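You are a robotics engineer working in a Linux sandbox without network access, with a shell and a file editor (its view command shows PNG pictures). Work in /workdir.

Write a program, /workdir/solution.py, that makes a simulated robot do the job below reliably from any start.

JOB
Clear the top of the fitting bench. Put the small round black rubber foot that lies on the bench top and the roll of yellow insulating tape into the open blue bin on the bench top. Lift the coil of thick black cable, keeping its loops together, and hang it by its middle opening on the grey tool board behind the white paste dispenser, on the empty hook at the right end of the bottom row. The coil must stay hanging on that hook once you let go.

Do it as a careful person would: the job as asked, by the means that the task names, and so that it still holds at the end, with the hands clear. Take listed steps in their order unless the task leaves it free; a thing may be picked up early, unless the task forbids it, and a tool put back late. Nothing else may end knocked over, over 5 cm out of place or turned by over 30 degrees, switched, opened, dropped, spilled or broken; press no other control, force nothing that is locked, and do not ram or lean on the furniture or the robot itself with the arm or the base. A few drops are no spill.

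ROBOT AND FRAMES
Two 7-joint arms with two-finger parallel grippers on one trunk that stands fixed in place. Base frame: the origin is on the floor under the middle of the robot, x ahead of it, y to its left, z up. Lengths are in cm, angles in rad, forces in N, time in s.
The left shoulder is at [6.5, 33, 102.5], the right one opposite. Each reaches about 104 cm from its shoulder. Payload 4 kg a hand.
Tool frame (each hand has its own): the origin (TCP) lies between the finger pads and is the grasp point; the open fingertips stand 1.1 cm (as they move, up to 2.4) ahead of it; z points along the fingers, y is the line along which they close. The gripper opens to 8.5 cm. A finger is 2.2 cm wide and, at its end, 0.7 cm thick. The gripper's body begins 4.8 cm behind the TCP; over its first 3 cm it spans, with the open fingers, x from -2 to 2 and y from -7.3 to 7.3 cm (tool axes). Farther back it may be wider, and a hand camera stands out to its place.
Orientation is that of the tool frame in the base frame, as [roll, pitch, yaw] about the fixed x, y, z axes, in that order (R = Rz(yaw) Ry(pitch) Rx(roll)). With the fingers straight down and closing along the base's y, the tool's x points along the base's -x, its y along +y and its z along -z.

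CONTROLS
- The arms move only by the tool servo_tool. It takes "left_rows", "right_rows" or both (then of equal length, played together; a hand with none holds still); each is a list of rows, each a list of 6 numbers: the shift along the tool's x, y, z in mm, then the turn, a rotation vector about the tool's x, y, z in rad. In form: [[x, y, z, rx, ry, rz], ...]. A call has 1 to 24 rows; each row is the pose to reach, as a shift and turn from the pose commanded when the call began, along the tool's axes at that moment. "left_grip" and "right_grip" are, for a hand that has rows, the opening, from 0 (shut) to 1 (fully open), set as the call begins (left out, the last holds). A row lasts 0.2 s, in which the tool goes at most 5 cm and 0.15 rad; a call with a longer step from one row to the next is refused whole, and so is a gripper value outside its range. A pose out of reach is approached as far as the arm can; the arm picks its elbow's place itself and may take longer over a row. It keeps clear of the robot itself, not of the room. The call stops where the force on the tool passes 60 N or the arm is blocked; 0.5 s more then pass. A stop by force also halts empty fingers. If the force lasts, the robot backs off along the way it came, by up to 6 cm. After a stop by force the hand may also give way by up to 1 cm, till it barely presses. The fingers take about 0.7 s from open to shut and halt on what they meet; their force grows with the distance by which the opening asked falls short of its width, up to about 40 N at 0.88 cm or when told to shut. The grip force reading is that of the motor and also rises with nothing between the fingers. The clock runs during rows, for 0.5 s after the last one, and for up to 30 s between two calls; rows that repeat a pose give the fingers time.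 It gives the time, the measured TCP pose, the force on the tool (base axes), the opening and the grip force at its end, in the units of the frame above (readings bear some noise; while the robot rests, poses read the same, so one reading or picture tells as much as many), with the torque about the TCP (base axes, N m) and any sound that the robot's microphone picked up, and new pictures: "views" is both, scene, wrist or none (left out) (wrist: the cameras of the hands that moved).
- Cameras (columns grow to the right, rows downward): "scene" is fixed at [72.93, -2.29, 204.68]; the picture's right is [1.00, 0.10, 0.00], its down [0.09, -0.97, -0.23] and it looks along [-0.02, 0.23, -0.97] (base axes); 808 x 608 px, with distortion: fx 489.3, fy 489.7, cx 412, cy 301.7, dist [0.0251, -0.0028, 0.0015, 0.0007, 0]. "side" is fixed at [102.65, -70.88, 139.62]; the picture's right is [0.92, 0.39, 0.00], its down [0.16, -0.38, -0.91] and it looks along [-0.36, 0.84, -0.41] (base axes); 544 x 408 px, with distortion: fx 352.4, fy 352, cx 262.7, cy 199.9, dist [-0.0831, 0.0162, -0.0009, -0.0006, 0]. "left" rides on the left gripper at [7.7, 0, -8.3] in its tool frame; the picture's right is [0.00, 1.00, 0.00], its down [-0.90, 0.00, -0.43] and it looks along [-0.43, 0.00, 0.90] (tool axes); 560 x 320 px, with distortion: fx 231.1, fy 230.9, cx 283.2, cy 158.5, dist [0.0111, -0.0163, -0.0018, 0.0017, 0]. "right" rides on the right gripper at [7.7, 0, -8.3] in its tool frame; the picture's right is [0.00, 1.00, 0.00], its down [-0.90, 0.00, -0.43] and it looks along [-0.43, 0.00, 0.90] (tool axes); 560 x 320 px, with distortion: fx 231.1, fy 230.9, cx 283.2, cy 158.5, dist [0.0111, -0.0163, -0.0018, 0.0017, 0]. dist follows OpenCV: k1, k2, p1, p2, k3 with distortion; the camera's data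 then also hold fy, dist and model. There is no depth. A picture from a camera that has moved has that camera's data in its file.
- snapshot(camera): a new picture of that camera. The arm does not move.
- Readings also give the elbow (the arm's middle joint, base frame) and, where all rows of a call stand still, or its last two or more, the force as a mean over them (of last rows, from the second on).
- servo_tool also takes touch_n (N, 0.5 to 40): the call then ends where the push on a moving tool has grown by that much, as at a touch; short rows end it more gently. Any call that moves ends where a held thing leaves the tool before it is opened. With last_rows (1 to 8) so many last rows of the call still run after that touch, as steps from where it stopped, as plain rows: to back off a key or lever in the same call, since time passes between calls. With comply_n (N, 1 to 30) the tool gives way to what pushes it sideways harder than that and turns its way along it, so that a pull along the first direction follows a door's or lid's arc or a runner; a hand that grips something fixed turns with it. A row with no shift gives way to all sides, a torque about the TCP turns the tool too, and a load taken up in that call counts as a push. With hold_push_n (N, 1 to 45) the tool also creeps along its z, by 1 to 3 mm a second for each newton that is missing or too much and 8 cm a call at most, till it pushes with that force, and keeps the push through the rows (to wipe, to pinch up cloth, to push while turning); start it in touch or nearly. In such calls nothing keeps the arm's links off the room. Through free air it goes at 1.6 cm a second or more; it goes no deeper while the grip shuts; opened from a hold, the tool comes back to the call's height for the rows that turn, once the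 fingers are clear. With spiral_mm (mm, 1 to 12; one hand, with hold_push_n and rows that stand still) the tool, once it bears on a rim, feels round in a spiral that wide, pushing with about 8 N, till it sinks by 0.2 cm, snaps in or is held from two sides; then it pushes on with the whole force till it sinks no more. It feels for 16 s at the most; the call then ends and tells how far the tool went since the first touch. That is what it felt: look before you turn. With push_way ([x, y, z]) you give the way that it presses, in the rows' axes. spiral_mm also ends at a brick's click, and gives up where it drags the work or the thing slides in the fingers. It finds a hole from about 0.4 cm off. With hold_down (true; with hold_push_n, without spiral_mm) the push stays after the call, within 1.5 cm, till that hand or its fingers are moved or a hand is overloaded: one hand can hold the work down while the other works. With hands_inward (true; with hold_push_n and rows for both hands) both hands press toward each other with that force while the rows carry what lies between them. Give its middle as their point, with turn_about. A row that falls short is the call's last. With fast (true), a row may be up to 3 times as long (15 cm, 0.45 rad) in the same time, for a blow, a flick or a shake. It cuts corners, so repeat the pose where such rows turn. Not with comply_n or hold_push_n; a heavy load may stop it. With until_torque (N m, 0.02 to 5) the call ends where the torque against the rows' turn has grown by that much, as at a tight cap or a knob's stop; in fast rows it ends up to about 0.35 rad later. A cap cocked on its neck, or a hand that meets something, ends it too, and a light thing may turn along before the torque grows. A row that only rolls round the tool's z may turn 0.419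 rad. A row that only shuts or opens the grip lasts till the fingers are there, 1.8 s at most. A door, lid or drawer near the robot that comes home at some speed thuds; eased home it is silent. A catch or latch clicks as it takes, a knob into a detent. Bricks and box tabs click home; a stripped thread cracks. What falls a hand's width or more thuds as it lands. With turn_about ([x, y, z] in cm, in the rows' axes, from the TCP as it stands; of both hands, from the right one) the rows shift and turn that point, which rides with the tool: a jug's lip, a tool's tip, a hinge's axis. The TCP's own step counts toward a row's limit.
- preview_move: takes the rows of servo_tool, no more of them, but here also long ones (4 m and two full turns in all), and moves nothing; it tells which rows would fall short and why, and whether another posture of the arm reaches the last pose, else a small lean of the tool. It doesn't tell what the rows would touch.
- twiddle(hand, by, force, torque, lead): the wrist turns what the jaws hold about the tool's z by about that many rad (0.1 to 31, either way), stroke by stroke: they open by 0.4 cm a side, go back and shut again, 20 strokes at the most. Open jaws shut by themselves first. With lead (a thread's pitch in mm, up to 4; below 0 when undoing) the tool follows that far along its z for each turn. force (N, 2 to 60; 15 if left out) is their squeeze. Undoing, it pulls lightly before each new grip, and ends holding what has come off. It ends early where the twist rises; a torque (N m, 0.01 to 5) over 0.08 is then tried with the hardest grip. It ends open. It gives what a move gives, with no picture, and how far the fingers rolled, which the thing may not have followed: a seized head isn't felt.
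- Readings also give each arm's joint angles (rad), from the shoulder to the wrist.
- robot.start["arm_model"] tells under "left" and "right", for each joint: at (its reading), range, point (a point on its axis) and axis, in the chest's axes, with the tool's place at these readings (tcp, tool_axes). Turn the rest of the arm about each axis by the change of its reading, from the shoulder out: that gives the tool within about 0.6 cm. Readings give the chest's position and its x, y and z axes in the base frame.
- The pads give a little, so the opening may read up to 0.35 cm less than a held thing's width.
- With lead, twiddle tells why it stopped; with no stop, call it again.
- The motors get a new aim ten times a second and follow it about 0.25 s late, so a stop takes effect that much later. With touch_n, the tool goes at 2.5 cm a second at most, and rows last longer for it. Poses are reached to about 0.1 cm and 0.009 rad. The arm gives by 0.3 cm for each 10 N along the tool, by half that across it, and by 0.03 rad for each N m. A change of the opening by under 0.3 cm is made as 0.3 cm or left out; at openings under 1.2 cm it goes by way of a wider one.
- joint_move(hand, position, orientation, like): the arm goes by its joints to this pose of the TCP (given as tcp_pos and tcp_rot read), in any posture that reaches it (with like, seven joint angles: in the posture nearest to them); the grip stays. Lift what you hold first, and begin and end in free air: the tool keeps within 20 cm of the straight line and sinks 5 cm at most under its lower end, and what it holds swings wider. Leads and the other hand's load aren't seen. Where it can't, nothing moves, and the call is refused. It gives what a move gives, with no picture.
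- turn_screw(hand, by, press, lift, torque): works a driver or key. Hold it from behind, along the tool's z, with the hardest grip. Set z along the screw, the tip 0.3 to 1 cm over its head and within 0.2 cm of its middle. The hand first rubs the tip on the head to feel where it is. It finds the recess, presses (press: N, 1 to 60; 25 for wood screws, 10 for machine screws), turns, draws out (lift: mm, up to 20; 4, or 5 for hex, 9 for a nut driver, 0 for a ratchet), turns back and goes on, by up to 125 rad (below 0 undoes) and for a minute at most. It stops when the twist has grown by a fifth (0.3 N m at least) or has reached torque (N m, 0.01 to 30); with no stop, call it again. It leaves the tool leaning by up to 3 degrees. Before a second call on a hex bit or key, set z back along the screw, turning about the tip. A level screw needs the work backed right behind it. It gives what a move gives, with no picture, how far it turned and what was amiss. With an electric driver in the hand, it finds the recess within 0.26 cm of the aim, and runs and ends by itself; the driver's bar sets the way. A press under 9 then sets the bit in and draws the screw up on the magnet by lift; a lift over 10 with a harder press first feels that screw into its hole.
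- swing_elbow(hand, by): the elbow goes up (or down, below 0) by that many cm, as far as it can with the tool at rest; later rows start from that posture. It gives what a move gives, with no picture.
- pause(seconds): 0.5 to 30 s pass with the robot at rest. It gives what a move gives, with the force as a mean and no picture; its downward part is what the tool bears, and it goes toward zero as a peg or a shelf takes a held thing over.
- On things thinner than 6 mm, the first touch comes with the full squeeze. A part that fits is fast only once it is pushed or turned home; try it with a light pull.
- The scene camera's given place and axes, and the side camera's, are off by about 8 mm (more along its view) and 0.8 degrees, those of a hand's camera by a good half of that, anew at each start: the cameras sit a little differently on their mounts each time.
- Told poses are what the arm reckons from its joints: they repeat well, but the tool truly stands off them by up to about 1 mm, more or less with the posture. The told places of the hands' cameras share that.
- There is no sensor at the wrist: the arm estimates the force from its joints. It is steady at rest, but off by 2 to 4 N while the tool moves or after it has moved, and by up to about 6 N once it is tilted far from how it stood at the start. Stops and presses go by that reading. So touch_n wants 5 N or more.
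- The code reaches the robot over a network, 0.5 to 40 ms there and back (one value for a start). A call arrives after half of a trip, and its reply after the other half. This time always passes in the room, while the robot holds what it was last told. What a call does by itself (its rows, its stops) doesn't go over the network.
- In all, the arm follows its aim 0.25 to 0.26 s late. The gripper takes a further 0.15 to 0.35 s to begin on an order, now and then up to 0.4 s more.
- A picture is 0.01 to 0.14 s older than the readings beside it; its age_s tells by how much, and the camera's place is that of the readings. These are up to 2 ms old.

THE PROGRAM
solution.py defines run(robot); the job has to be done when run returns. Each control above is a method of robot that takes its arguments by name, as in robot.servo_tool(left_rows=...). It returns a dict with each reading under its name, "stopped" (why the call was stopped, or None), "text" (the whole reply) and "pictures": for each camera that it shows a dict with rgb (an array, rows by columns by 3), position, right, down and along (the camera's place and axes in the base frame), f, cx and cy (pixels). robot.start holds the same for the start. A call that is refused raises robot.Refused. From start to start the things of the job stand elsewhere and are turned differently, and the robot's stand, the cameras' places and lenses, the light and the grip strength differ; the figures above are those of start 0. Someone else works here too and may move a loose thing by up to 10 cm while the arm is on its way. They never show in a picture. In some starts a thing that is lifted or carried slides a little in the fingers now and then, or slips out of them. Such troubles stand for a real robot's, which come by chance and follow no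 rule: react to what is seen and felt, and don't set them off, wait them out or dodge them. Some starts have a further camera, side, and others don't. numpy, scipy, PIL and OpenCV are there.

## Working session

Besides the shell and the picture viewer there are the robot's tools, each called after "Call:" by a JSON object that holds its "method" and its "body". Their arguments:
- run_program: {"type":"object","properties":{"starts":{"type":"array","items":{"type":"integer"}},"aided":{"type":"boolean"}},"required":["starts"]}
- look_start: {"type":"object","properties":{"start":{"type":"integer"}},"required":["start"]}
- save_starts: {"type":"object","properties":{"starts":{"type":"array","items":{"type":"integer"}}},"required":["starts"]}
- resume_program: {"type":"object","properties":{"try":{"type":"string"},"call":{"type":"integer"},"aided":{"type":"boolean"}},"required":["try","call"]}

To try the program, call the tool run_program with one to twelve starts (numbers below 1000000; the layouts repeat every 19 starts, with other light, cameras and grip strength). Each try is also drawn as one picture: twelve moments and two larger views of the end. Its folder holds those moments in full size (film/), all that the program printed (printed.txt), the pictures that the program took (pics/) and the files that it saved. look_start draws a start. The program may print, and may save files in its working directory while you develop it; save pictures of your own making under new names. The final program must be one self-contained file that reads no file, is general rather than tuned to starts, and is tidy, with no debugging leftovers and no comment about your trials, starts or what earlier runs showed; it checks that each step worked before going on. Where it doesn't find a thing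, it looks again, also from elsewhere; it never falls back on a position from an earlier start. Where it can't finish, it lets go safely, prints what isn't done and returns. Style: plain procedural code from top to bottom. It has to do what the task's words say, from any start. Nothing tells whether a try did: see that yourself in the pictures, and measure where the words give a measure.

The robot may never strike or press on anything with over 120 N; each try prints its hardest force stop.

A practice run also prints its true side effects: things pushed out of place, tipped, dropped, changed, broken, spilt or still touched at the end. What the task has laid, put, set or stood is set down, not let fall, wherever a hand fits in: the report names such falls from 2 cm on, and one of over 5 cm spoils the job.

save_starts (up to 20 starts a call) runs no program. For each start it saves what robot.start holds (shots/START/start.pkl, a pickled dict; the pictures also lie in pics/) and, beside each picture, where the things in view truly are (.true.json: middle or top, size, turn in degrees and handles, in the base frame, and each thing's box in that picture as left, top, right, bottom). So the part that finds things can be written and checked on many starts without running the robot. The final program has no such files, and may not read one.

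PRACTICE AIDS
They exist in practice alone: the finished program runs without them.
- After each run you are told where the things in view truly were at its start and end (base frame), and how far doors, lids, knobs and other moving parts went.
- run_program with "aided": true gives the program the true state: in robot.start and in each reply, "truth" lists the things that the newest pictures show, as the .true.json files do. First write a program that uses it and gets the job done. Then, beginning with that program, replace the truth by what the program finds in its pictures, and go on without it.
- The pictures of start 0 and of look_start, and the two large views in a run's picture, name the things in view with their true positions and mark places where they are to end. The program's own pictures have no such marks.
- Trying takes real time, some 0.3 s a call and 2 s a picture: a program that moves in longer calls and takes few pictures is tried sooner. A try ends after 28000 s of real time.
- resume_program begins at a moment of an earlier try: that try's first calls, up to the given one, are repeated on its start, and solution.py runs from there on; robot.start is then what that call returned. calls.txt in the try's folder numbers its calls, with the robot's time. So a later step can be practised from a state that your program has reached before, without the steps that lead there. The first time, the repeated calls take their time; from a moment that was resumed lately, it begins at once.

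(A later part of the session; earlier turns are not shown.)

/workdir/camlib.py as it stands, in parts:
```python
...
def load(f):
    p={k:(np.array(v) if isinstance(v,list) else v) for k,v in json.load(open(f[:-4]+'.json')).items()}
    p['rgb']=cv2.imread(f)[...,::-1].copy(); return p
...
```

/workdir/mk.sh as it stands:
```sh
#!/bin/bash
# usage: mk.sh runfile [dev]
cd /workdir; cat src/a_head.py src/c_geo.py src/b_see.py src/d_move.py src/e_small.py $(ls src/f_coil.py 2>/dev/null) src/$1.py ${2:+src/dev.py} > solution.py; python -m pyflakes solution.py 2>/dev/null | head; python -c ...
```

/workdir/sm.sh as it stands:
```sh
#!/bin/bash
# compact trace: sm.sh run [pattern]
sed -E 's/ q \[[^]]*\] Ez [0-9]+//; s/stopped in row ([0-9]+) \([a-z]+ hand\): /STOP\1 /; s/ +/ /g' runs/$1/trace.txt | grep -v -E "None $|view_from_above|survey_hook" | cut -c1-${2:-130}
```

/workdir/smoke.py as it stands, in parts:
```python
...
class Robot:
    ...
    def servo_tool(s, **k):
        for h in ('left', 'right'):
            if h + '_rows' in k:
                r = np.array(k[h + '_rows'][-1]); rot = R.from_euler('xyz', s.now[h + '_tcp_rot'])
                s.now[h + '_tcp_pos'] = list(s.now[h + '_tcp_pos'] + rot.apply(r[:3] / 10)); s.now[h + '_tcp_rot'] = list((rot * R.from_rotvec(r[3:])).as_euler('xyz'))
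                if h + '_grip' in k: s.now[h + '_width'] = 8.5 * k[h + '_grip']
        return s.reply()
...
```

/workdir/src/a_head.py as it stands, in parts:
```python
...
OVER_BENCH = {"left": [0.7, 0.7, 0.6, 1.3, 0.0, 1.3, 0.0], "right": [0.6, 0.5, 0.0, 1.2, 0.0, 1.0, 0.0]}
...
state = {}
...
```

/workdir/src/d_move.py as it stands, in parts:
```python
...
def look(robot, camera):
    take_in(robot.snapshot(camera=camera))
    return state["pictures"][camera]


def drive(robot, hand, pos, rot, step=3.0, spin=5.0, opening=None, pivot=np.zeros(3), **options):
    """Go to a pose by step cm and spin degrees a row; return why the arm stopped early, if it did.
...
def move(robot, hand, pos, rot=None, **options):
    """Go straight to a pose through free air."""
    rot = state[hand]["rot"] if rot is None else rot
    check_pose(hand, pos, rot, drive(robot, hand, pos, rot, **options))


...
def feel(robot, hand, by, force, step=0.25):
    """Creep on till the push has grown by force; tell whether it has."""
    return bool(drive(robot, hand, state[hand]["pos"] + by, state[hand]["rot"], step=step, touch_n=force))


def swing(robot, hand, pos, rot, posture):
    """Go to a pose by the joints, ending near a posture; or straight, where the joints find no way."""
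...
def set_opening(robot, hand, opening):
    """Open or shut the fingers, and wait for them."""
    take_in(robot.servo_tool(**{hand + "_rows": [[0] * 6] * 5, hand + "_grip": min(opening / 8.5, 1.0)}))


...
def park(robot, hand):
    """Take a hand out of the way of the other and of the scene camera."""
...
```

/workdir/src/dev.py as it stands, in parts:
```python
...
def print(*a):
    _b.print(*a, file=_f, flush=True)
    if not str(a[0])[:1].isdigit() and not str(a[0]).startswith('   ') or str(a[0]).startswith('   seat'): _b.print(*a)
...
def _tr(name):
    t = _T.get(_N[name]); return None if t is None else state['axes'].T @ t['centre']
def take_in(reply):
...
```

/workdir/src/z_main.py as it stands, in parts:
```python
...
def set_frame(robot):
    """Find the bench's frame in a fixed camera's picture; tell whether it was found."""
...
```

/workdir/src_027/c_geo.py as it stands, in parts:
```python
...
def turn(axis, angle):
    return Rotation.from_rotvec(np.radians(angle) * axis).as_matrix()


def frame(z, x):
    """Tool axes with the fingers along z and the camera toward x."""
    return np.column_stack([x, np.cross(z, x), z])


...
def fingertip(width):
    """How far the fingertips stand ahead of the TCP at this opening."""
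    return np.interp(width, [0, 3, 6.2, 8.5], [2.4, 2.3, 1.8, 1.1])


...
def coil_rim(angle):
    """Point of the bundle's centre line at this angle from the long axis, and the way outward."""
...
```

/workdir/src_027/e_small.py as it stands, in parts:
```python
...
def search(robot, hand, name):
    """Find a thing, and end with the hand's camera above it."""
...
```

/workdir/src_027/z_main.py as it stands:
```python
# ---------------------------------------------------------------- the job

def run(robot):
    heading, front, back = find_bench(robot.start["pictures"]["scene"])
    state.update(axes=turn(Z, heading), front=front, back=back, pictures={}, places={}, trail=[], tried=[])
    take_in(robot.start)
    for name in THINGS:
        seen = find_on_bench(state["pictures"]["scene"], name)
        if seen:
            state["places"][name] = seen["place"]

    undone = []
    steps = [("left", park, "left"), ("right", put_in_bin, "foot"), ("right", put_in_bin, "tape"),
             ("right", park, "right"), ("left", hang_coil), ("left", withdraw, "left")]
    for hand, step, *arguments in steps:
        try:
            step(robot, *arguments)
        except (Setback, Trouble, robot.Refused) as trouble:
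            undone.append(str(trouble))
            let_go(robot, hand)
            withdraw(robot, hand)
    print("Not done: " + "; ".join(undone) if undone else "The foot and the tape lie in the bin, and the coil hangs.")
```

Call:
{"method": "run_program", "body": {"starts": [20,21,22,23,27,28,30,31], "aided": true}}

```text
start 20: the program ran to its end; ended at 220 s after 100 calls; force stops 0; side effects: none; picture: runs/029_start20/film.png
truly, at the start (base frame, cm): rubber foot middle [72.8, 4.9, 78.8], turned -70.0 degrees; parts bin middle [88.6, -2.0, 82.8], turned 45.0 degrees; insulating tape middle [52.0, 23.7, 78.9], turned 45.0 degrees; tied cable coil middle [39.7, 45.8, 81.2], turned -55.0 degrees; bottom right middle tool board hook top [91.1, 77.8, 117.7], turned -45.0 degrees; paste dispenser lever middle [50.1, 64.3, 116.5], turned to -0.0 degrees (shut 0.0, open 70.0); paste dispenser ram middle [45.6, 66.8, 100.0], slid to -0.0 (shut 0.0, open 6.0)
truly, at the end (base frame, cm): rubber foot middle [85.1, 2.3, 80.8], turned -11.0 degrees; parts bin middle [88.0, -1.9, 82.9], turned 43.0 degrees; insulating tape middle [90.7, -0.6, 80.4], turned -17.0 degrees; tied cable coil middle [89.3, 75.4, 110.8], turned -132.0 degrees; bottom right middle tool board hook top [91.1, 77.8, 117.7], turned -45.0 degrees; paste dispenser lever middle [50.1, 64.3, 116.5], turned to -0.0 degrees (shut 0.0, open 70.0); paste dispenser ram middle [45.6, 66.8, 100.0], slid to -0.0 (shut 0.0, open 6.0); driver cord middle [74.5, 35.0, 78.7]; electric screwdriver middle [71.8, 15.8, 79.8], turned -45.0 degrees; driver controller torque dial middle [90.1, 42.7, 82.0], turned to 0.0 degrees (shut 0.0, open 240.0)
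truly, parts that move: paste dispenser lever turns from 0 (shut) to 70 (open) degrees: -0 at the start, -0 to -0 on the way, -0 at the end; paste dispenser ram slides from 0 (shut) to 60 (open) mm: -0 at the start, -0 to -0 on the way, -0 at the end; screwdriver bit turns from 0 (shut) to 360 (open) degrees: 0 at the start, 0 to 0.8 on the way, 0.7 at the end; driver controller power switch turns from 0 (shut) to 60 (open) degrees: -0 at the start, -0 to -0 on the way, -0 at the end; driver controller torque dial turns from 0 (shut) to 240 (open) degrees: 0 at the start, 0 to 0 on the way, 0 at the end
grip at -0 w 4.59
   seat [-0.2 -8.   3.6]
The foot and the tape lie in the bin, and the coil hangs.
END coil [  9.8 116.5 110.8] 77

start 21: the program ran to its end; ended at 280 s after 136 calls; force stops 1, the hardest at 74 N; side effects: none; picture: runs/029_start21/film.png
truly, at the start (base frame, cm): rubber foot middle [64.1, 8.2, 78.8], turned 151.0 degrees; parts bin middle [88.6, -2.0, 82.8], turned 45.0 degrees; insulating tape middle [58.5, 22.3, 78.9], turned -13.0 degrees; tied cable coil middle [43.2, 40.3, 81.2], turned 43.0 degrees; bottom right middle tool board hook top [91.1, 77.8, 117.7], turned -45.0 degrees; paste dispenser lever middle [50.1, 64.3, 116.5], turned to -0.0 degrees (shut 0.0, open 70.0); paste dispenser ram middle [45.6, 66.8, 100.0], slid to -0.0 (shut 0.0, open 6.0)
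truly, at the end (base frame, cm): rubber foot middle [84.6, 0.6, 80.7], turned 150.0 degrees; parts bin middle [88.2, -2.1, 82.9], turned 45.0 degrees; insulating tape middle [90.3, -1.0, 80.4], turned -22.0 degrees; tied cable coil middle [87.5, 73.1, 132.1], turned -13.0 degrees; bottom right middle tool board hook top [91.1, 77.8, 117.7], turned -45.0 degrees; electric screwdriver middle [71.9, 15.6, 79.8], turned -46.0 degrees; driver cord middle [74.6, 35.0, 78.6]; screwdriver bit middle [78.0, 9.3, 79.8], turned to 2.6 degrees (shut 0.0, open 360.0); paste dispenser lever middle [50.1, 64.3, 116.5], turned to -0.0 degrees (shut 0.0, open 70.0)
truly, parts that move: paste dispenser lever turns from 0 (shut) to 70 (open) degrees: -0 at the start, -0 to -0 on the way, -0 at the end; paste dispenser ram slides from 0 (shut) to 60 (open) mm: -0 at the start, -0 to -0 on the way, -0 at the end; screwdriver bit turns from 0 (shut) to 360 (open) degrees: 0 at the start, 0 to 2.7 on the way, 2.6 at the end; driver controller power switch turns from 0 (shut) to 60 (open) degrees: -0 at the start, -0 to -0 on the way, -0 at the end; driver controller torque dial turns from 0 (shut) to 240 (open) degrees: 0 at the start, 0 to 0 on the way, 0 at the end
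foot: it has slipped out of the fingers
coil: it has slipped out of the fingers
grip at -145 w 4.56
coil: the left hand did not get where it should: stopped in row 2 (left hand): the force on the tool passed its limit at 74 N (the readings are from after the stop); the commanded pose is now the measured one
Not done: the coil is nowhere to be seen
END coil [ 10.2 113.6 132.1] 83

start 22: the program ran to its end; ended at 222 s after 100 calls; force stops 0; side effects: none; picture: runs/029_start22/film.png
truly, at the start (base frame, cm): rubber foot middle [61.9, 11.5, 78.8], turned -33.0 degrees; parts bin middle [88.6, -2.0, 82.8], turned 45.0 degrees; insulating tape middle [57.7, 18.2, 78.9], turned 86.0 degrees; tied cable coil middle [46.3, 41.2, 81.2], turned -129.0 degrees; bottom right middle tool board hook top [91.1, 77.8, 117.7], turned -45.0 degrees; paste dispenser lever middle [50.1, 64.3, 116.5], turned to -0.0 degrees (shut 0.0, open 70.0); paste dispenser ram middle [45.6, 66.8, 100.0], slid to -0.0 (shut 0.0, open 6.0)
truly, at the end (base frame, cm): rubber foot middle [84.5, 1.8, 80.8], turned -63.0 degrees; parts bin middle [88.0, -1.5, 82.9], turned 46.0 degrees; insulating tape middle [90.7, 0.7, 80.4], turned 84.0 degrees; tied cable coil middle [89.4, 75.5, 110.3], turned -149.0 degrees; bottom right middle tool board hook top [91.1, 77.8, 117.7], turned -45.0 degrees; paste dispenser lever middle [50.1, 64.3, 116.5], turned to -0.0 degrees (shut 0.0, open 70.0); paste dispenser ram middle [45.6, 66.8, 100.0], slid to -0.0 (shut 0.0, open 6.0); driver cord middle [74.6, 35.0, 78.6]; electric screwdriver middle [71.9, 15.8, 79.8], turned -45.0 degrees; driver controller torque dial middle [90.1, 42.7, 82.0], turned to 0.0 degrees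 (shut 0.0, open 240.0)
truly, parts that move: paste dispenser lever turns from 0 (shut) to 70 (open) degrees: -0 at the start, -0 to -0 on the way, -0 at the end; paste dispenser ram slides from 0 (shut) to 60 (open) mm: -0 at the start, -0 to -0 on the way, -0 at the end; screwdriver bit turns from 0 (shut) to 360 (open) degrees: 0 at the start, 0 to 3.4 on the way, 2.6 at the end; driver controller power switch turns from 0 (shut) to 60 (open) degrees: -0 at the start, -0 to -0 on the way, -0 at the end; driver controller torque dial turns from 0 (shut) to 240 (open) degrees: 0 at the start, 0 to 0 on the way, 0 at the end
grip at -0 w 4.56
   seat [ 0.1 -7.4  3. ]
The foot and the tape lie in the bin, and the coil hangs.
END coil [  9.8 116.6 110.3] 76

start 23: the program ran to its end; ended at 255 s after 128 calls; force stops 0; side effects: none; picture: runs/029_start23/film.png
truly, at the start (base frame, cm): rubber foot middle [60.5, 13.1, 78.8], turned 49.0 degrees; parts bin middle [88.6, -2.0, 82.8], turned 45.0 degrees; insulating tape middle [55.7, 19.7, 78.9], turned 171.0 degrees; tied cable coil middle [50.1, 43.3, 81.2], turned 127.0 degrees; bottom right middle tool board hook top [91.1, 77.8, 117.7], turned -45.0 degrees; paste dispenser lever middle [50.1, 64.3, 116.5], turned to -0.0 degrees (shut 0.0, open 70.0); paste dispenser ram middle [45.6, 66.8, 100.0], slid to -0.0 (shut 0.0, open 6.0)
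truly, at the end (base frame, cm): rubber foot middle [85.7, 1.2, 80.7], turned 58.0 degrees; parts bin middle [88.2, -1.9, 82.9], turned 45.0 degrees; insulating tape middle [92.0, -2.0, 80.2], turned 158.0 degrees; tied cable coil middle [88.8, 76.1, 111.5], turned 119.0 degrees; bottom right middle tool board hook top [91.1, 77.8, 117.7], turned -45.0 degrees; paste dispenser lever middle [50.1, 64.3, 116.5], turned to -0.0 degrees (shut 0.0, open 70.0); paste dispenser ram middle [45.6, 66.8, 100.0], slid to -0.0 (shut 0.0, open 6.0); driver cord middle [74.6, 34.9, 78.6]; electric screwdriver middle [71.9, 15.6, 79.8], turned -45.0 degrees; driver controller torque dial middle [90.1, 42.7, 82.0], turned to 0.0 degrees (shut 0.0, open 240.0)
truly, parts that move: paste dispenser lever turns from 0 (shut) to 70 (open) degrees: -0 at the start, -0 to -0 on the way, -0 at the end; paste dispenser ram slides from 0 (shut) to 60 (open) mm: -0 at the start, -0 to -0 on the way, -0 at the end; screwdriver bit turns from 0 (shut) to 360 (open) degrees: 0 at the start, 0 to 2.4 on the way, 1.9 at the end; driver controller torque dial turns from 0 (shut) to 240 (open) degrees: 0 at the start, 0 to 0 on the way, 0 at the end; driver controller power switch turns from 0 (shut) to 60 (open) degrees: -0 at the start, -0 to -0 on the way, -0 at the end; cooling fan rotor turns from 0 (shut) to 360 (open) degrees: 0 at the start, 0 to 0 on the way, 0 at the end
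foot: the foot is no longer where it was
coil: it has slipped out of the fingers
grip at -35 w 4.73
   seat [-0.3 -8.1  3.1]
The foot and the tape lie in the bin, and the coil hangs.
END coil [  9.  116.6 111.5] 73

start 27: the program ran to its end; ended at 450 s after 211 calls; force stops 0; side effects: s coil was dropped, not set down; picture: runs/029_start27/film.png
truly, at the start (base frame, cm): rubber foot middle [65.4, 7.4, 78.8], turned -113.0 degrees; parts bin middle [88.6, -2.0, 82.8], turned 45.0 degrees; insulating tape middle [54.0, 23.3, 78.9], turned 126.0 degrees; tied cable coil middle [43.0, 43.9, 81.2], turned 107.0 degrees; bottom right middle tool board hook top [91.1, 77.8, 117.7], turned -45.0 degrees; paste dispenser lever middle [50.1, 64.3, 116.5], turned to -0.0 degrees (shut 0.0, open 70.0); paste dispenser ram middle [45.6, 66.8, 100.0], slid to -0.0 (shut 0.0, open 6.0)
truly, at the end (base frame, cm): rubber foot middle [85.3, 2.3, 80.7], turned -93.0 degrees; parts bin middle [88.3, -1.7, 82.8], turned 47.0 degrees; insulating tape middle [90.5, -0.5, 80.3], turned 129.0 degrees; tied cable coil middle [89.5, 75.0, 110.3], turned 28.0 degrees; bottom right middle tool board hook top [91.1, 77.8, 117.7], turned -45.0 degrees; paste dispenser lever middle [50.1, 64.3, 116.5], turned to -0.0 degrees (shut 0.0, open 70.0); paste dispenser ram middle [45.6, 66.8, 100.0], slid to -0.0 (shut 0.0, open 6.0); driver cord middle [75.2, 36.1, 78.7]; electric screwdriver middle [72.2, 16.7, 79.8], turned -51.0 degrees
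truly, parts that move: paste dispenser lever turns from 0 (shut) to 70 (open) degrees: -0 at the start, -0 to -0 on the way, -0 at the end; paste dispenser ram slides from 0 (shut) to 60 (open) mm: -0 at the start, -0 to -0 on the way, -0 at the end; screwdriver bit turns from 0 (shut) to 360 (open) degrees: 0 at the start, 0 to 0.2 on the way, 0.1 at the end; driver controller power switch turns from 0 (shut) to 60 (open) degrees: -0 at the start, -0 to -0 on the way, -0 at the end; driver controller torque dial turns from 0 (shut) to 240 (open) degrees: 0 at the start, 0 to 0 on the way, 0 at the end
grip at -0 w 4.44
coil: it has slipped out of the fingers
coil: the fingers do not get down beside the bundle
grip at -0 w 4.36
coil: it has slipped out of the fingers
coil: the fingers do not get down beside the bundle
grip at -0 w 4.52
coil: it has slipped out of the fingers
grip at 0 w 4.60
coil: it has slipped out of the fingers
grip at 0 w 4.64
coil: it has slipped out of the fingers
grip at 0 w 4.72
   seat [ 0.3 -7.8  2.9]
The foot and the tape lie in the bin, and the coil hangs.
END coil [ 10.3 116.3 110.3] 74

start 28: the program ran to its end; ended at 319 s after 143 calls; force stops 0; side effects: s coil was dropped, not set down; picture: runs/029_start28/film.png
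truly, at the start (base frame, cm): rubber foot middle [68.3, 4.4, 78.8], turned -51.0 degrees; parts bin middle [88.6, -2.0, 82.8], turned 45.0 degrees; insulating tape middle [54.0, 23.1, 78.9], turned -31.0 degrees; tied cable coil middle [42.6, 43.7, 81.2], turned -27.0 degrees; bottom right middle tool board hook top [91.1, 77.8, 117.7], turned -45.0 degrees; paste dispenser lever middle [50.1, 64.3, 116.5], turned to -0.0 degrees (shut 0.0, open 70.0); paste dispenser ram middle [45.6, 66.8, 100.0], slid to -0.0 (shut 0.0, open 6.0)
truly, at the end (base frame, cm): rubber foot middle [84.8, 1.8, 80.7], turned -40.0 degrees; parts bin middle [88.1, -1.6, 82.9], turned 45.0 degrees; insulating tape middle [91.0, 0.9, 80.4], turned -43.0 degrees; tied cable coil middle [89.0, 76.9, 110.3], turned 47.0 degrees; bottom right middle tool board hook top [91.1, 77.8, 117.7], turned -45.0 degrees; paste dispenser lever middle [50.1, 64.3, 116.5], turned to -0.0 degrees (shut 0.0, open 70.0); paste dispenser ram middle [45.6, 66.8, 100.0], slid to -0.0 (shut 0.0, open 6.0); driver cord middle [74.5, 35.0, 78.7]; electric screwdriver middle [71.9, 15.7, 79.8], turned -45.0 degrees; driver controller torque dial middle [90.1, 42.7, 82.0], turned to 0.0 degrees (shut 0.0, open 240.0)
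truly, parts that move: paste dispenser lever turns from 0 (shut) to 70 (open) degrees: -0 at the start, -0 to -0 on the way, -0 at the end; paste dispenser ram slides from 0 (shut) to 60 (open) mm: -0 at the start, -0 to -0 on the way, -0 at the end; screwdriver bit turns from 0 (shut) to 360 (open) degrees: 0 at the start, -0.2 to 0.1 on the way, -0.2 at the end; driver controller power switch turns from 0 (shut) to 60 (open) degrees: -0 at the start, -0 to -0 on the way, -0 at the end; driver controller torque dial turns from 0 (shut) to 240 (open) degrees: 0 at the start, 0 to 0 on the way, 0 at the end
grip at -0 w 4.44
coil: it has slipped out of the fingers
grip at 0 w 4.60
coil: it has slipped out of the fingers
grip at 0 w 4.72
   seat [-0.2 -7.9  3. ]
The foot and the tape lie in the bin, and the coil hangs.
END coil [  8.6 117.3 110.3] 109

start 30: the program ran to its end; ended at 215 s after 100 calls; force stops 0; side effects: none; picture: runs/029_start30/film.png
truly, at the start (base frame, cm): rubber foot middle [62.4, 11.7, 78.8], turned 32.0 degrees; parts bin middle [88.6, -2.0, 82.8], turned 45.0 degrees; insulating tape middle [59.0, 22.3, 78.9], turned 136.0 degrees; tied cable coil middle [44.1, 42.7, 81.2], turned 135.0 degrees; bottom right middle tool board hook top [91.1, 77.8, 117.7], turned -45.0 degrees; paste dispenser lever middle [50.1, 64.3, 116.5], turned to -0.0 degrees (shut 0.0, open 70.0); paste dispenser ram middle [45.6, 66.8, 100.0], slid to -0.0 (shut 0.0, open 6.0)
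truly, at the end (base frame, cm): rubber foot middle [85.3, 1.8, 80.7], turned 27.0 degrees; parts bin middle [88.4, -1.9, 82.9], turned 45.0 degrees; insulating tape middle [91.2, 0.7, 80.4], turned 127.0 degrees; tied cable coil middle [89.6, 75.0, 110.3], turned 41.0 degrees; bottom right middle tool board hook top [91.1, 77.8, 117.7], turned -45.0 degrees; paste dispenser lever middle [50.1, 64.3, 116.5], turned to -0.0 degrees (shut 0.0, open 70.0); paste dispenser ram middle [45.6, 66.8, 100.0], slid to -0.0 (shut 0.0, open 6.0); driver cord middle [74.6, 34.9, 78.6]; electric screwdriver middle [72.1, 15.6, 79.8], turned -45.0 degrees
truly, parts that move: paste dispenser lever turns from 0 (shut) to 70 (open) degrees: -0 at the start, -0 to -0 on the way, -0 at the end; paste dispenser ram slides from 0 (shut) to 60 (open) mm: -0 at the start, -0 to -0 on the way, -0 at the end; screwdriver bit turns from 0 (shut) to 360 (open) degrees: 0 at the start, 0 to 0.5 on the way, 0.4 at the end; driver controller power switch turns from 0 (shut) to 60 (open) degrees: -0 at the start, -0 to -0 on the way, -0 at the end; driver controller torque dial turns from 0 (shut) to 240 (open) degrees: 0 at the start, 0 to 0 on the way, 0 at the end
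grip at 0 w 4.61
   seat [ 0.4 -6.9  3.1]
The foot and the tape lie in the bin, and the coil hangs.
END coil [ 10.3 116.4 110.3] 74

start 31: the program ran to its end; ended at 249 s after 117 calls; force stops 0; side effects: none; picture: runs/029_start31/film.png
truly, at the start (base frame, cm): rubber foot middle [57.3, 25.4, 78.8], turned 145.0 degrees; parts bin middle [92.1, -5.5, 82.8], turned 45.0 degrees; insulating tape middle [69.7, 4.4, 78.9], turned 58.0 degrees; tied cable coil middle [47.6, 39.1, 81.2], turned 135.0 degrees; bottom right middle tool board hook top [94.7, 74.2, 117.7], turned -45.0 degrees; paste dispenser lever middle [53.7, 60.7, 116.5], turned to -0.0 degrees (shut 0.0, open 70.0); paste dispenser ram middle [49.2, 63.3, 100.0], slid to -0.0 (shut 0.0, open 6.0)
truly, at the end (base frame, cm): rubber foot middle [89.6, -2.0, 80.7], turned 115.0 degrees; parts bin middle [92.3, -5.4, 82.8], turned 45.0 degrees; insulating tape middle [95.6, -4.5, 80.3], turned 28.0 degrees; tied cable coil middle [93.1, 71.6, 110.3], turned 41.0 degrees; bottom right middle tool board hook top [94.7, 74.2, 117.7], turned -45.0 degrees; paste dispenser lever middle [53.7, 60.7, 116.5], turned to -0.0 degrees (shut 0.0, open 70.0); paste dispenser ram middle [49.2, 63.3, 100.0], slid to -0.0 (shut 0.0, open 6.0); driver cord middle [78.2, 31.4, 78.7]; electric screwdriver middle [75.6, 12.0, 79.8], turned -44.0 degrees; driver controller torque dial middle [93.6, 39.1, 82.0], turned to 0.0 degrees (shut 0.0, open 240.0)
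truly, parts that move: paste dispenser lever turns from 0 (shut) to 70 (open) degrees: -0 at the start, -0 to -0 on the way, -0 at the end; paste dispenser ram slides from 0 (shut) to 60 (open) mm: -0 at the start, -0 to -0 on the way, -0 at the end; screwdriver bit turns from 0 (shut) to 360 (open) degrees: 0 at the start, 0 to 0.1 on the way, 0.1 at the end; driver controller torque dial turns from 0 (shut) to 240 (open) degrees: 0 at the start, 0 to 0 on the way, 0 at the end; driver controller power switch turns from 0 (shut) to 60 (open) degrees: -0 at the start, -0 to -0 on the way, -0 at the end
coil: it has slipped out of the fingers
grip at -0 w 4.60
   seat [ 0.3 -6.8  3. ]
The foot and the tape lie in the bin, and the coil hangs.
END coil [ 15.2 116.5 110.3] 75
```

```bash
cd /workdir; ./sm.sh 029_start27 140 | grep -A200 "plan_coil_grasp" | grep -E "carry|true coil|grip|coil:|inhand|feel" | head -90
```

```text
 true coil [-1.8 61.9 81.2] tilt 0 yaw 106.0
76 154 pick_coil/carry l [ 6.8 55.9 91. ] z [-0.3 0.17 -0.94] F [ 0.9 -0.3 -7.6] w 5.16 
 true coil [-1.6 61.9 85.8] tilt 23 yaw 107.0
grip at -0 w 4.44
77 158 hook_coil/carry l [ 12.8 51.3 101.1] z [-0.13 0.48 -0.87] F [ -0.2 1.9 -11.1] w 5.16 
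 true coil [10.6 62.1 96.8] tilt 18 yaw 64.0
78 161 hook_coil/carry l [ 10.1 73.9 105.6] z [ 0.01 0.77 -0.64] F [ 2.7 1.7 -8.6] w 5.16 
 true coil [ 10.8 85.8 105.3] tilt 6 yaw 48.0
79 163 hook_coil/carry l [ 10.4 79.2 106.7] z [ 0.06 0.83 -0.56] F [2.8 2.7 2.1] w 0.32 stopped (left hand): the held thing left the tool; t
 true coil [ 9.1 88.3 81.3] tilt 1 yaw 46.0
coil: it has slipped out of the fingers
coil: the fingers do not get down beside the bundle
 true coil [ 9.2 89. 81.2] tilt 0 yaw 45.0
107 220 pick_coil/carry l [ 7.3 78.3 91.6] z [ 0.01 0.32 -0.95] F [ 1.8 0.7 -8. ] w 4.88 
 true coil [ 9.3 88.5 85.9] tilt 24 yaw 44.0
grip at -0 w 4.36
108 221 hook_coil/carry l [ 8.3 73.5 93.5] z [-0.01 0.38 -0.93] F [1.5 2.8 1.1] w 2.36 STOP3 the held thing left the tool; the commanded p
 true coil [ 9.2 84.3 81.5] tilt 1 yaw 45.0
coil: it has slipped out of the fingers
coil: the fingers do not get down beside the bundle
 true coil [ 9.3 85.2 81.5] tilt 2 yaw 43.0
134 275 pick_coil/carry l [ 7.7 74.7 91.5] z [ 0.01 0.33 -0.94] F [ 1.8 0.8 -8.5] w 5.04 
 true coil [ 9.4 84.8 86. ] tilt 24 yaw 43.0
grip at -0 w 4.52
135 276 hook_coil/carry l [ 9. 68.9 93.9] z [-0.02 0.38 -0.92] F [1.3 1.8 1. ] w 1.08 STOP4 the held thing left the tool; the commanded p
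 true coil [ 9.3 79.4 81.5] tilt 2 yaw 47.0
coil: it has slipped out of the fingers
 true coil [ 9.3 80.3 81.5] tilt 2 yaw 46.0
150 308 pick_coil/carry l [ 8.3 69.7 91.2] z [-0.01 0.34 -0.94] F [ 0.8 0.6 -10.9] w 4.56 
 true coil [ 9.3 80.2 91.7] tilt 2 yaw 46.0
grip at 0 w 4.60
151 310 hook_coil/carry l [12.1 55. 99.5] z [-0.1 0.46 -0.88] F [0.4 1.1 1.8] w 3.08 STOP10 the held thing left the tool; the commanded 
 true coil [12.2 63.1 81.5] tilt 2 yaw 65.0
coil: it has slipped out of the fingers
 true coil [11.9 64.2 81.6] tilt 2 yaw 66.0
169 348 pick_coil/carry l [14.7 54.2 91. ] z [-0.13 0.32 -0.94] F [ 0.9 -0.8 -9.8] w 4.64 
 true coil [11.5 64.2 91.5] tilt 2 yaw 66.0
grip at 0 w 4.64
170 350 hook_coil/carry l [ 12.8 51.4 101.2] z [-0.13 0.48 -0.87] F [ 2. 0.5 -9.7] w 4.68 
 true coil [ 11.1 61.5 103.4] tilt 10 yaw 59.0
171 352 hook_coil/carry l [ 11.2 65.4 104.2] z [-0.06 0.67 -0.74] F [2.5 0.9 0.6] w 1.36 STOP8 the held thing left the tool; the commanded p
 true coil [ 5.1 66.7 89.5] tilt 54 yaw 82.0
coil: it has slipped out of the fingers
 true coil [10.7 74.5 81.6] tilt 2 yaw 89.0
 true coil [10.2 75.2 81.6] tilt 2 yaw 87.0
187 385 pick_coil/carry l [16.2 66.9 91. ] z [-0.23 0.26 -0.94] F [ -0.1 -0.1 -11.3] w 4.76 
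 true coil [10.2 75.5 91.6] tilt 2 yaw 86.0
grip at 0 w 4.72
188 388 hook_coil/carry l [ 12.8 51.4 101.1] z [-0.14 0.48 -0.87] F [-0.1 1.2 -9.3] w 4.76 
 true coil [ 11.6 61.6 103.5] tilt 9 yaw 59.0
189 392 hook_coil/carry l [ 10.3 74.2 105.8] z [ 0.01 0.77 -0.64] F [ 0.6 0.1 -7.8] w 4.76 
 true coil [ 11.8 82.9 111.6] tilt 30 yaw 43.0
190 396 hook_coil/carry l [ 6.8 90.2 110.7] z [ 0.12 0.88 -0.47] F [ 4. 2.7 -6.1] w 4.76 
 true coil [ 9.3 97.2 118.1] tilt 41 yaw 35.0
 inhand far [ 0. -18.9 7.5] roll -1.0
192 400 hook_coil/carry l [ 6.3 97.4 111.4] z [ 0.13 0.9 -0.41] F [ 2.3 1.1 -8. ] w 4.76 
 true coil [ 8.7 104. 119.3] tilt 45 yaw 36.0
 inhand far [ 0.1 -19.2 7.3] roll 1.4
194 403 hook_coil/carry l [ 6.2 101.7 111.6] z [ 0.12 0.89 -0.45] F [ 0.5 0.6 -9. ] w 4.76 
 true coil [ 8.7 108.6 119.1] tilt 43 yaw 35.0
195 407 hook_coil/feel l [ 6.1 104.2 110.8] z [ 0.12 0.89 -0.44] F [ 3.2 2.4 -6.2] w 4.76 STOP14 the force on the tool changed by as much as
 true coil [ 8.4 111.2 118.5] tilt 43 yaw 36.0
196 408 hook_coil/carry l [ 6.1 104. 110.8] z [ 0.12 0.89 -0.45] F [ 3.3 2.1 -8.1] w 4.76 
197 413 hook_coil/feel l [ 6.3 104.1 106.1] z [ 0.11 0.9 -0.43] F [ 0.8 1.7 -6.3] w 4.76 STOP22 the force on the tool changed by as much as 
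 true coil [ 8.6 110.9 114. ] tilt 45 yaw 37.0
198 417 hook_coil/carry l [ 7.9 113.2 100.7] z [0.06 1. 0.05] F [ 2.4 2. -1.6] w 4.76 
 true coil [ 9.4 115.3 111.1] tilt 74 yaw 42.0
199 420 hook_coil/feel l [ 8. 114.6 100.5] z [0.06 1. 0.06] F [ 1.9 0.8 -2.3] w 4.64 
 true coil [ 9.4 115.8 110.9] tilt 78 yaw 41.0
 true coil [ 9.5 116.4 110.9] tilt 82 yaw 43.0
206 438 seat_coil/feel l [ 7.9 115.2 122.4] z [0.14 0.99 0. ] F [ 3.3 -2.9 4.6] w 0.0 
 true coil [ 9.4 115.7 110.9] tilt 74 yaw 38.0
207 440 seat_coil/feel l [ 8.5 115.7 122. ] z [ 0.14 0.99 -0.01] F [ 1.6 -0.6 3.9] w 0.0 STOP7 the force on the tool changed by as much as w
 true coil [ 9.2 116.4 110.3] tilt 74 yaw 28.0
```

```bash
cd /workdir; ./sm.sh 029_start21 140 | grep -A200 "plan_coil_grasp" | grep -E "carry|true coil|grip|coil:|inhand|feel|let_go|hook" | head -50
```

```text
 true coil [ 2.2 59.5 81.2] tilt 0 yaw 42.0
92 178 pick_coil/carry l [ 6.8 51. 86.8] z [-0.23 0.26 -0.94] F [-0.8 1.7 0.8] w 0.0 STOP7 the held thing left the tool; the commanded p
 true coil [ 2.2 59. 81.2] tilt 0 yaw 42.0
coil: it has slipped out of the fingers
93 181 let_go/set_opening l [ 6.8 51. 86.9] z [-0.23 0.26 -0.94] F [-0.1 2. -0.8] w 6.19 
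 true coil [ 2.1 59.4 81.2] tilt 0 yaw 41.0
108 210 pick_coil/carry l [ 6.5 50.5 90.9] z [-0.22 0.27 -0.94] F [-1.9 2.2 -9.7] w 4.48 
 true coil [ 2.3 59.2 91.4] tilt 2 yaw 41.0
grip at -145 w 4.56
109 212 hook_coil/carry l [ 13.3 49.9 101.3] z [-0.14 0.48 -0.87] F [ -1.2 1.1 -10.6] w 4.48 
 true coil [ 13.1 59.4 103.4] tilt 12 yaw 15.0
110 216 hook_coil/carry l [ 10.7 74. 105.9] z [-0. 0.77 -0.64] F [ 0.1 -0.4 -10.3] w 4.48 
 true coil [ 13. 81.9 111.1] tilt 32 yaw -4.0
111 220 hook_coil/carry l [ 7.7 90.4 131.4] z [ 0.12 0.88 -0.46] F [ 2.2 -1.6 -10.1] w 4.48 
 true coil [ 10.9 96.5 138. ] tilt 44 yaw -17.0
 inhand far [ 0.6 -17.7 7.6] roll 1.4
113 224 hook_coil/carry l [ 7.8 96.3 132.4] z [ 0.13 0.88 -0.45] F [ 0.1 -1.6 -11.1] w 4.48 
 true coil [ 11. 102.4 139.2] tilt 45 yaw -18.0
 inhand far [ 0.4 -17.6 8. ] roll 0.3
115 227 hook_coil/carry l [ 8. 101.2 132.2] z [ 0.12 0.9 -0.43] F [ 1.2 -0.9 -7.3] w 4.48 
 true coil [ 11.1 107.2 139.1] tilt 47 yaw -18.0
116 232 hook_coil/feel l [ 8. 106.2 131.5] z [ 0.12 0.9 -0.43] F [ -0.4 -2.1 -10.2] w 4.56 STOP23 the force on the tool changed by as much a
 true coil [ 11.1 111.7 138.9] tilt 50 yaw -20.0
118 240 hook_coil/feel l [ 7.9 106.2 126.3] z [ 0.11 0.9 -0.42] F [-0.1 -1.1 -7.1] w 4.22 STOP24 the force on the tool changed by as much as
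 true coil [ 10.7 111.2 134. ] tilt 55 yaw -21.0
119 243 hook_coil/carry l [ 9. 114.5 122.7] z [0.06 0.99 0.09] F [-3.1 3.1 11.5] w 4.03 
 true coil [ 11. 115. 132.1] tilt 87 yaw -43.0
120 246 hook_coil/feel l [ 9.1 115.8 122.8] z [0.06 0.99 0.11] F [-3.1 -0.6 12.4] w 3.72 
 true coil [ 11.2 115.7 132.2] tilt 92 yaw -47.0
121 248 hook_coil/set_opening l [ 9.3 115.9 122.8] z [0.07 0.99 0.1 ] F [ 1.2 2. 12.7] w 5.13 
 true coil [ 11. 115.1 132.2] tilt 90 yaw -47.0
122 251 hook_coil/set_opening l [ 9.9 115.7 123.6] z [0.08 0.99 0.12] F [ 3.8 -1.1 3. ] w 7.68 
 true coil [ 10.9 113.9 132.1] tilt 83 yaw -42.0
 true coil [ 10.7 110. 133.4] tilt 55 yaw -16.0
 true coil [ 10.7 116.3 132.3] tilt 107 yaw -61.0
coil: the left hand did not get where it should: STOP2 the force on the tool passed its limit at 74 N (the readings are from after the stop)
 true coil [ 10.7 113.8 132.1] tilt 85 yaw -14.0
 true coil [ 10.7 113.5 132.1] tilt 83 yaw -13.0
```

```bash
cd /workdir; python - <<'E'
import json, pickle, numpy as np, cv2
for n in (0, 8, 9):
    d = json.load(open(f'shots/{n}/pics/000_scene.true.json')) if False else None
import glob
f = sorted(glob.glob('shots/8/**/*true.json', recursive=True)); print(f)
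for t in json.load(open(f[0])) if isinstance(json.load(open(f[0])), list) else json.load(open(f[0])).values():
    if 'coil' in str(t)[:80]: print(t)
L = pickle.load(open('runs/029_start27/log.pkl', 'rb'))
ids = [i for i, l in enumerate(L) if l['who'].startswith('pick_coil') or l['who'].startswith('coil_in_hand')]
print(ids, [L[i]['who'] for i in ids][-3:])
sel = ids[:3] + ids[-3:]
im = [cv2.convertScaleAbs(L[i]['pic']['rgb'][..., ::-1], alpha=1.5, beta=10) for i in sel]
cv2.imwrite('v/a.png', np.vstack([np.hstack(im[:2]), np.hstack(im[2:4]), np.hstack(im[4:])]))
E
grep -n "grip" runs/029_start27/calls.txt | head -3; grep -E "pick_coil/set_opening" runs/029_start27/trace.txt | cut -c1-110 | head -20
```

```text
['shots/8/pics/000_left.true.json', 'shots/8/pics/000_right.true.json', 'shots/8/pics/000_scene.true.json', 'shots/8/pics/000_side.true.json']
[27, 28, 29, 33, 34, 36, 37, 38, 40, 41, 43, 44, 45, 47, 48, 49, 52, 53, 54, 57, 58, 59, 60, 61] ['pick_coil/look', 'coil_in_hand/look', 'coil_in_hand/look']
73 145 pick_coil/set_opening l [ 6.8 55.9 81.2] z [-0.28  0.16 -0.95] F [ 7.5 -5.2  4.6] w 4.56 q [ 0.6  0.7  
74 148 pick_coil/set_opening l [ 6.8 55.9 81.2] z [-0.28  0.15 -0.95] F [ 0.8 -1.2  0.8] w 5.44 q [ 0.6  0.7  
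75 150 pick_coil/set_opening l [ 6.8 55.9 81.2] z [-0.27  0.14 -0.95] F [-0.6 -0.1  0.5] w 4.44 q [ 0.6  0.7  
104 211 pick_coil/set_opening l [ 7.5 78.3 81.7] z [ 0.01  0.32 -0.95] F [ 2.  -5.5  3.9] w 4.4 q [-0.2  0.7  
105 213 pick_coil/set_opening l [ 7.5 78.3 81.7] z [ 0.    0.32 -0.95] F [0.1 0.4 1. ] w 5.36 q [-0.1  0.7  0.
106 215 pick_coil/set_opening l [ 7.5 78.3 81.7] z [ 0.    0.31 -0.95] F [0.1 0.8 1.6] w 4.36 q [-0.2  0.7  0.
131 266 pick_coil/set_opening l [ 7.6 74.7 81.4] z [ 0.01  0.33 -0.94] F [ 2.1 -1.9  1.1] w 4.56 q [-0.1  0.7 
132 268 pick_coil/set_opening l [ 7.7 74.8 81.5] z [ 0.01  0.34 -0.94] F [1.1 1.1 1.4] w 5.52 q [-0.1  0.7  0.
133 270 pick_coil/set_opening l [ 7.7 74.7 81.5] z [ 0.01  0.33 -0.94] F [ 0.2 -0.5  2.4] w 4.52 q [-0.1  0.7 
147 298 pick_coil/set_opening l [ 8.4 69.8 81.2] z [-0.02  0.32 -0.95] F [-0.2 -4.7  4.9] w 4.6 q [0.1 0.6 0.2
148 300 pick_coil/set_opening l [ 8.3 69.8 81.2] z [-0.02  0.32 -0.95] F [ 0.4 -0.8  1.7] w 5.48 q [0.1 0.6 0.
149 302 pick_coil/set_opening l [ 8.3 69.8 81.1] z [-0.02  0.31 -0.95] F [0.8 1.5 2.1] w 4.6 q [0.1 0.6 0.2 1.
166 338 pick_coil/set_opening l [14.8 54.1 81.1] z [-0.12  0.31 -0.94] F [ 3.7 -3.9  4.8] w 4.6 q [ 0.5  0.6  
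167 341 pick_coil/set_opening l [14.8 54.1 81.1] z [-0.12  0.31 -0.94] F [2.  0.4 2.4] w 5.56 q [ 0.5  0.6  0.
168 343 pick_coil/set_opening l [14.8 54.1 81.1] z [-0.12  0.3  -0.95] F [2.2 2.1 2.2] w 4.64 q [ 0.5  0.6  0.
184 375 pick_coil/set_opening l [16.4 66.6 81.1] z [-0.22  0.24 -0.95] F [ 6.9 -4.7  5.9] w 4.8 q [ 0.5  0.9  
185 377 pick_coil/set_opening l [16.4 66.7 81.1] z [-0.22  0.24 -0.95] F [0.6 0.8 0.6] w 5.8 q [ 0.5  0.9  0.6
186 380 pick_coil/set_opening l [16.4 66.7 81.1] z [-0.22  0.24 -0.95] F [-1.6  1.   0.5] w 4.72 q [ 0.5  0.9 
```

View /workdir/v/a.png

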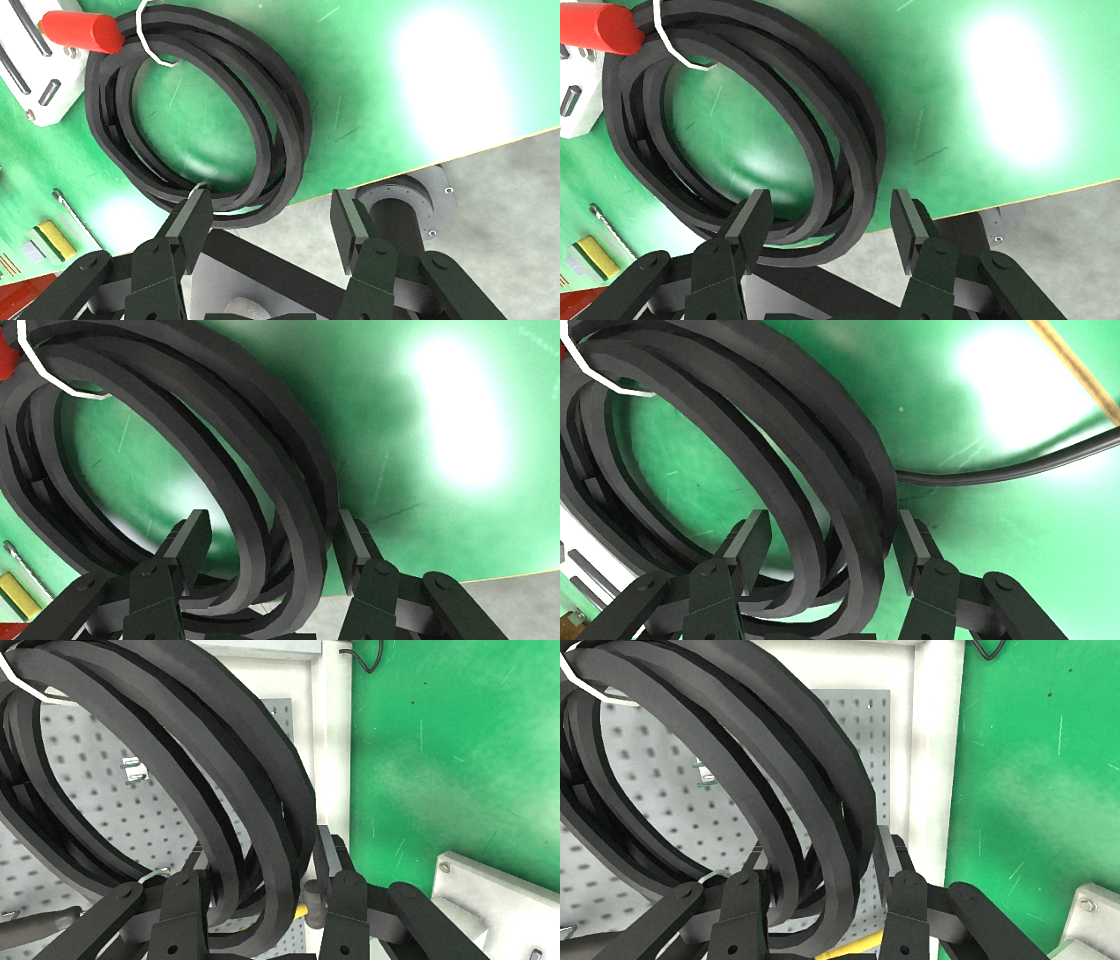

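```bash
cd /workdir; cat > src/z_grip.py <<'E'
def _coil():
    c = _tr('coil'); return dict(place=np.array([c[0], c[1], 80.0]), yaw=_T['tied cable coil']['yaw'] - _HD[0])
_HD = [0]
def _pose(found, angle, lean, tipz, w=4.5):
    point, outward = (turn(Z, found["yaw"]) @ v for v in coil_rim(angle))
    heading = np.degrees(np.arctan2(outward[1], outward[0]))
    rot = turn(Z, heading) @ turn(Y, lean) @ frame(-Z, Y)
    c = found["place"] + point - 0.5 * outward
    s = 0.0
    low = lambda p: min((p + rot @ [0, k * (w / 2 + .35), fingertip(w)])[2] for k in (1, -1))
    p = c.copy(); p = p - rot[:, 2] * (78 + tipz - low(p)) / -rot[2, 2]
    return p, rot, heading
def _near(found):
    return min((0, 180), key=lambda a: abs(_pose(found, a, 0, 1)[2] + 40))
def run(robot):
    set_frame(robot); _HD[0] = np.degrees(np.arctan2(state['axes'][1, 0], state['axes'][0, 0]))
    park(robot, "left"); park(robot, "right"); search(robot, "left", "coil")
    f = _coil(); a = _near(f)
    pos, rot, hd = _pose(f, a, 0, 8)
    swing(robot, "left", pos + 3 * Z, rot, OVER_BENCH["left"])
    move(robot, "left", pos, rot, opening=6.6)
    for tipz in (0.3, 1, 1.7, 2.4, 3.0, 3.5):
        pos, rot, hd = _pose(_coil(), a, 0, tipz)
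        move(robot, "left", pos, rot, step=.7, opening=6.6, touch_n=10)
        r = robot.servo_tool(left_rows=[[0] * 6] * 7, left_grip=0, views='wrist'); take_in(r)
        print('W tipz', tipz, 'w', r['left_width'], 'gf', r['left_grip_force'], 'F', state['left']['force'], 'z %.2f' % state['left']['pos'][2], 'r %.2f' % np.linalg.norm((state['left']['pos'] - _tr('coil'))[:2]))
        set_opening(robot, "left", 6.6)
    pos, rot, hd = _pose(_coil(), a, 0, 6.5); move(robot, "left", pos, rot, step=1); set_opening(robot, "left", 0)
    for dy in (0, -1, 1, -1.7, 1.7, -2.3, 2.3):
        look(robot, 'left'); pos, rot, hd = _pose(_coil(), a, 0, 5.8); p = pos + dy * rot[:, 1]
        move(robot, "left", p, rot, step=1); feel(robot, 'left', -4 * Z, 4, step=.12)
        h = state['left']; print('H dy', dy, 'tip %.2f' % (h['pos'][2] - 2.4 - 78), 'F', h['force'] @ h['rot'], 'y out %.1f' % (rot[:2, 1] @ (pos - _tr('coil'))[:2]))
        move(robot, "left", p, rot, step=1)
E
./mk.sh z_grip dev; rm -f trace.txt; sed -n '/^def set_frame/,/^def run/p' src/z_main.py | head -n -1 > /tmp/sf.py; cat /tmp/sf.py src/z_grip.py > src/z_g1.py; ./mk.sh z_g1 dev; rm -f trace.txt; python smoke.py 8 2>&1 | tail -3
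```

```text
    c = _tr('coil'); return dict(place=np.array([c[0], c[1], 80.0]), yaw=_T['tied cable coil']['yaw'] - _HD[0])
                                                 ~^^^
TypeError: 'NoneType' object is not subscriptable
```

Call:
{"method": "run_program", "body": {"starts": [27], "aided": true}}

```text
start 27: the program ran to its end; ended at 103 s after 57 calls; force stops 0; side effects: none; picture: runs/030_start27/film.png
truly, at the start (base frame, cm): rubber foot middle [65.4, 7.4, 78.8], turned -113.0 degrees; parts bin middle [88.6, -2.0, 82.8], turned 45.0 degrees; insulating tape middle [54.0, 23.3, 78.9], turned 126.0 degrees; tied cable coil middle [43.0, 43.9, 81.2], turned 107.0 degrees; bottom right middle tool board hook top [91.1, 77.8, 117.7], turned -45.0 degrees; paste dispenser lever middle [50.1, 64.3, 116.5], turned to -0.0 degrees (shut 0.0, open 70.0); paste dispenser ram middle [45.6, 66.8, 100.0], slid to -0.0 (shut 0.0, open 6.0)
truly, at the end (base frame, cm): rubber foot middle [65.4, 7.4, 78.8], turned -113.0 degrees; parts bin middle [88.6, -2.0, 82.8], turned 45.0 degrees; insulating tape middle [54.0, 23.3, 78.9], turned 126.0 degrees; tied cable coil middle [42.6, 44.9, 81.2], turned 107.0 degrees; bottom right middle tool board hook top [91.1, 77.8, 117.7], turned -45.0 degrees; driver cord middle [74.6, 34.9, 78.6]; electric screwdriver middle [72.1, 15.6, 79.7], turned -45.0 degrees; paste dispenser ram middle [45.6, 66.8, 100.0], slid to -0.0 (shut 0.0, open 6.0); screwdriver bit middle [78.3, 9.4, 79.7], turned to 0.0 degrees (shut 0.0, open 360.0); paste dispenser lever middle [50.1, 64.3, 116.5], turned to -0.0 degrees (shut 0.0, open 70.0)
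truly, parts that move: paste dispenser lever turns from 0 (shut) to 70 (open) degrees: -0 at the start, -0 to -0 on the way, -0 at the end; paste dispenser ram slides from 0 (shut) to 60 (open) mm: -0 at the start, -0 to -0 on the way, -0 at the end; screwdriver bit turns from 0 (shut) to 360 (open) degrees: 0 at the start, 0 to 0 on the way, 0 at the end; driver controller torque dial turns from 0 (shut) to 240 (open) degrees: 0 at the start, 0 to 0 on the way, 0 at the end
W tipz 0.3 w 3.4 gf 20.7 F [ 4.3 -2.2  3.6] z 80.49 r 10.24
W tipz 1 w 3.4 gf 20.8 F [ 6.1 -5.3  3.1] z 81.15 r 10.27
W tipz 1.7 w 3.4 gf 21.4 F [ 8.7 -6.3  6.4] z 81.80 r 10.32
W tipz 2.4 w 3.4 gf 20.7 F [ 7.9 -4.1  1.9] z 82.51 r 10.23
W tipz 3.0 w 3.4 gf 20.7 F [ 9.8 -6.3  3.4] z 83.03 r 10.24
W tipz 3.5 w 3.4 gf 21.1 F [13.9 -8.3  7.7] z 83.67 r 10.25
H dy 0 tip 4.59 F [-0.3 -0.4 -3.2] y out 9.9
H dy -1 tip 4.57 F [ 0.5  1.1 -3.4] y out 9.9
H dy 1 tip 4.60 F [ 0.9  1.9 -3.6] y out 9.9
H dy -1.7 tip 4.69 F [ 1.2  1.6 -4.3] y out 9.9
H dy 1.7 tip 4.94 F [-0.4  1.3 -2.3] y out 9.9
H dy -2.3 tip 3.99 F [ 0.2  1.3 -2.4] y out 9.9
H dy 2.3 tip 4.59 F [ 1.2  1.4 -1.5] y out 9.9
END coil [-1.6 61.9 81.2] 0
```

```bash
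cd /workdir; python - <<'E'
s = open('src/z_grip.py').read()
s = s[:s.index('    for tipz in')] + '''    for lean, short in ((0, None), (0, .6), (0, .4), (-6, None), (-6, .6), (8, None), (8, .6), (20, None), (20, .6)):
        look(robot, 'left'); f = _coil(); pos, rot, hd = _pose(f, a, lean, 0.35, 5.6); pos = pos + .3 * rot[:, 1]
        move(robot, "left", pos - 5 * rot[:, 2], rot, step=1.5, opening=5.6 + lean / 20)
        drive(robot, "left", pos, rot, step=.7, touch_n=10)
        set_opening(robot, "left", 0); w = state['left']['width']
        if short: set_opening(robot, "left", w + 1.0); set_opening(robot, "left", w - short)
        p0 = state['left']['pos']; out = []
        drive(robot, 'left', p0 + 4 * Z, rot, step=1)
        for k in range(2):
            r = robot.servo_tool(left_rows=[[0] * 6] * (1 + 20 * k), views='wrist'); take_in(r)
            out.append('w %.2f gf %.0f tilt %d dz %.1f Fz %.0f M %.2f' % (r['left_width'], r['left_grip_force'], _T['tied cable coil']['tilt'], _tr('coil')[2] - 81.2, state['left']['force'][2], np.linalg.norm(r['left_moment'])))
        print('G lean', lean, 'short', short, 'w0', w, out)
        drive(robot, 'left', p0, rot, step=.5, touch_n=15); set_opening(robot, 'left', 6.2)
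        move(robot, "left", pos - 6 * rot[:, 2], rot, step=1.5)
'''
open('src/z_g1.py', 'w').write(open('/tmp/sf.py').read() + s)
E
./mk.sh z_g1 dev; rm -f trace.txt
```

```text
(no output)
```

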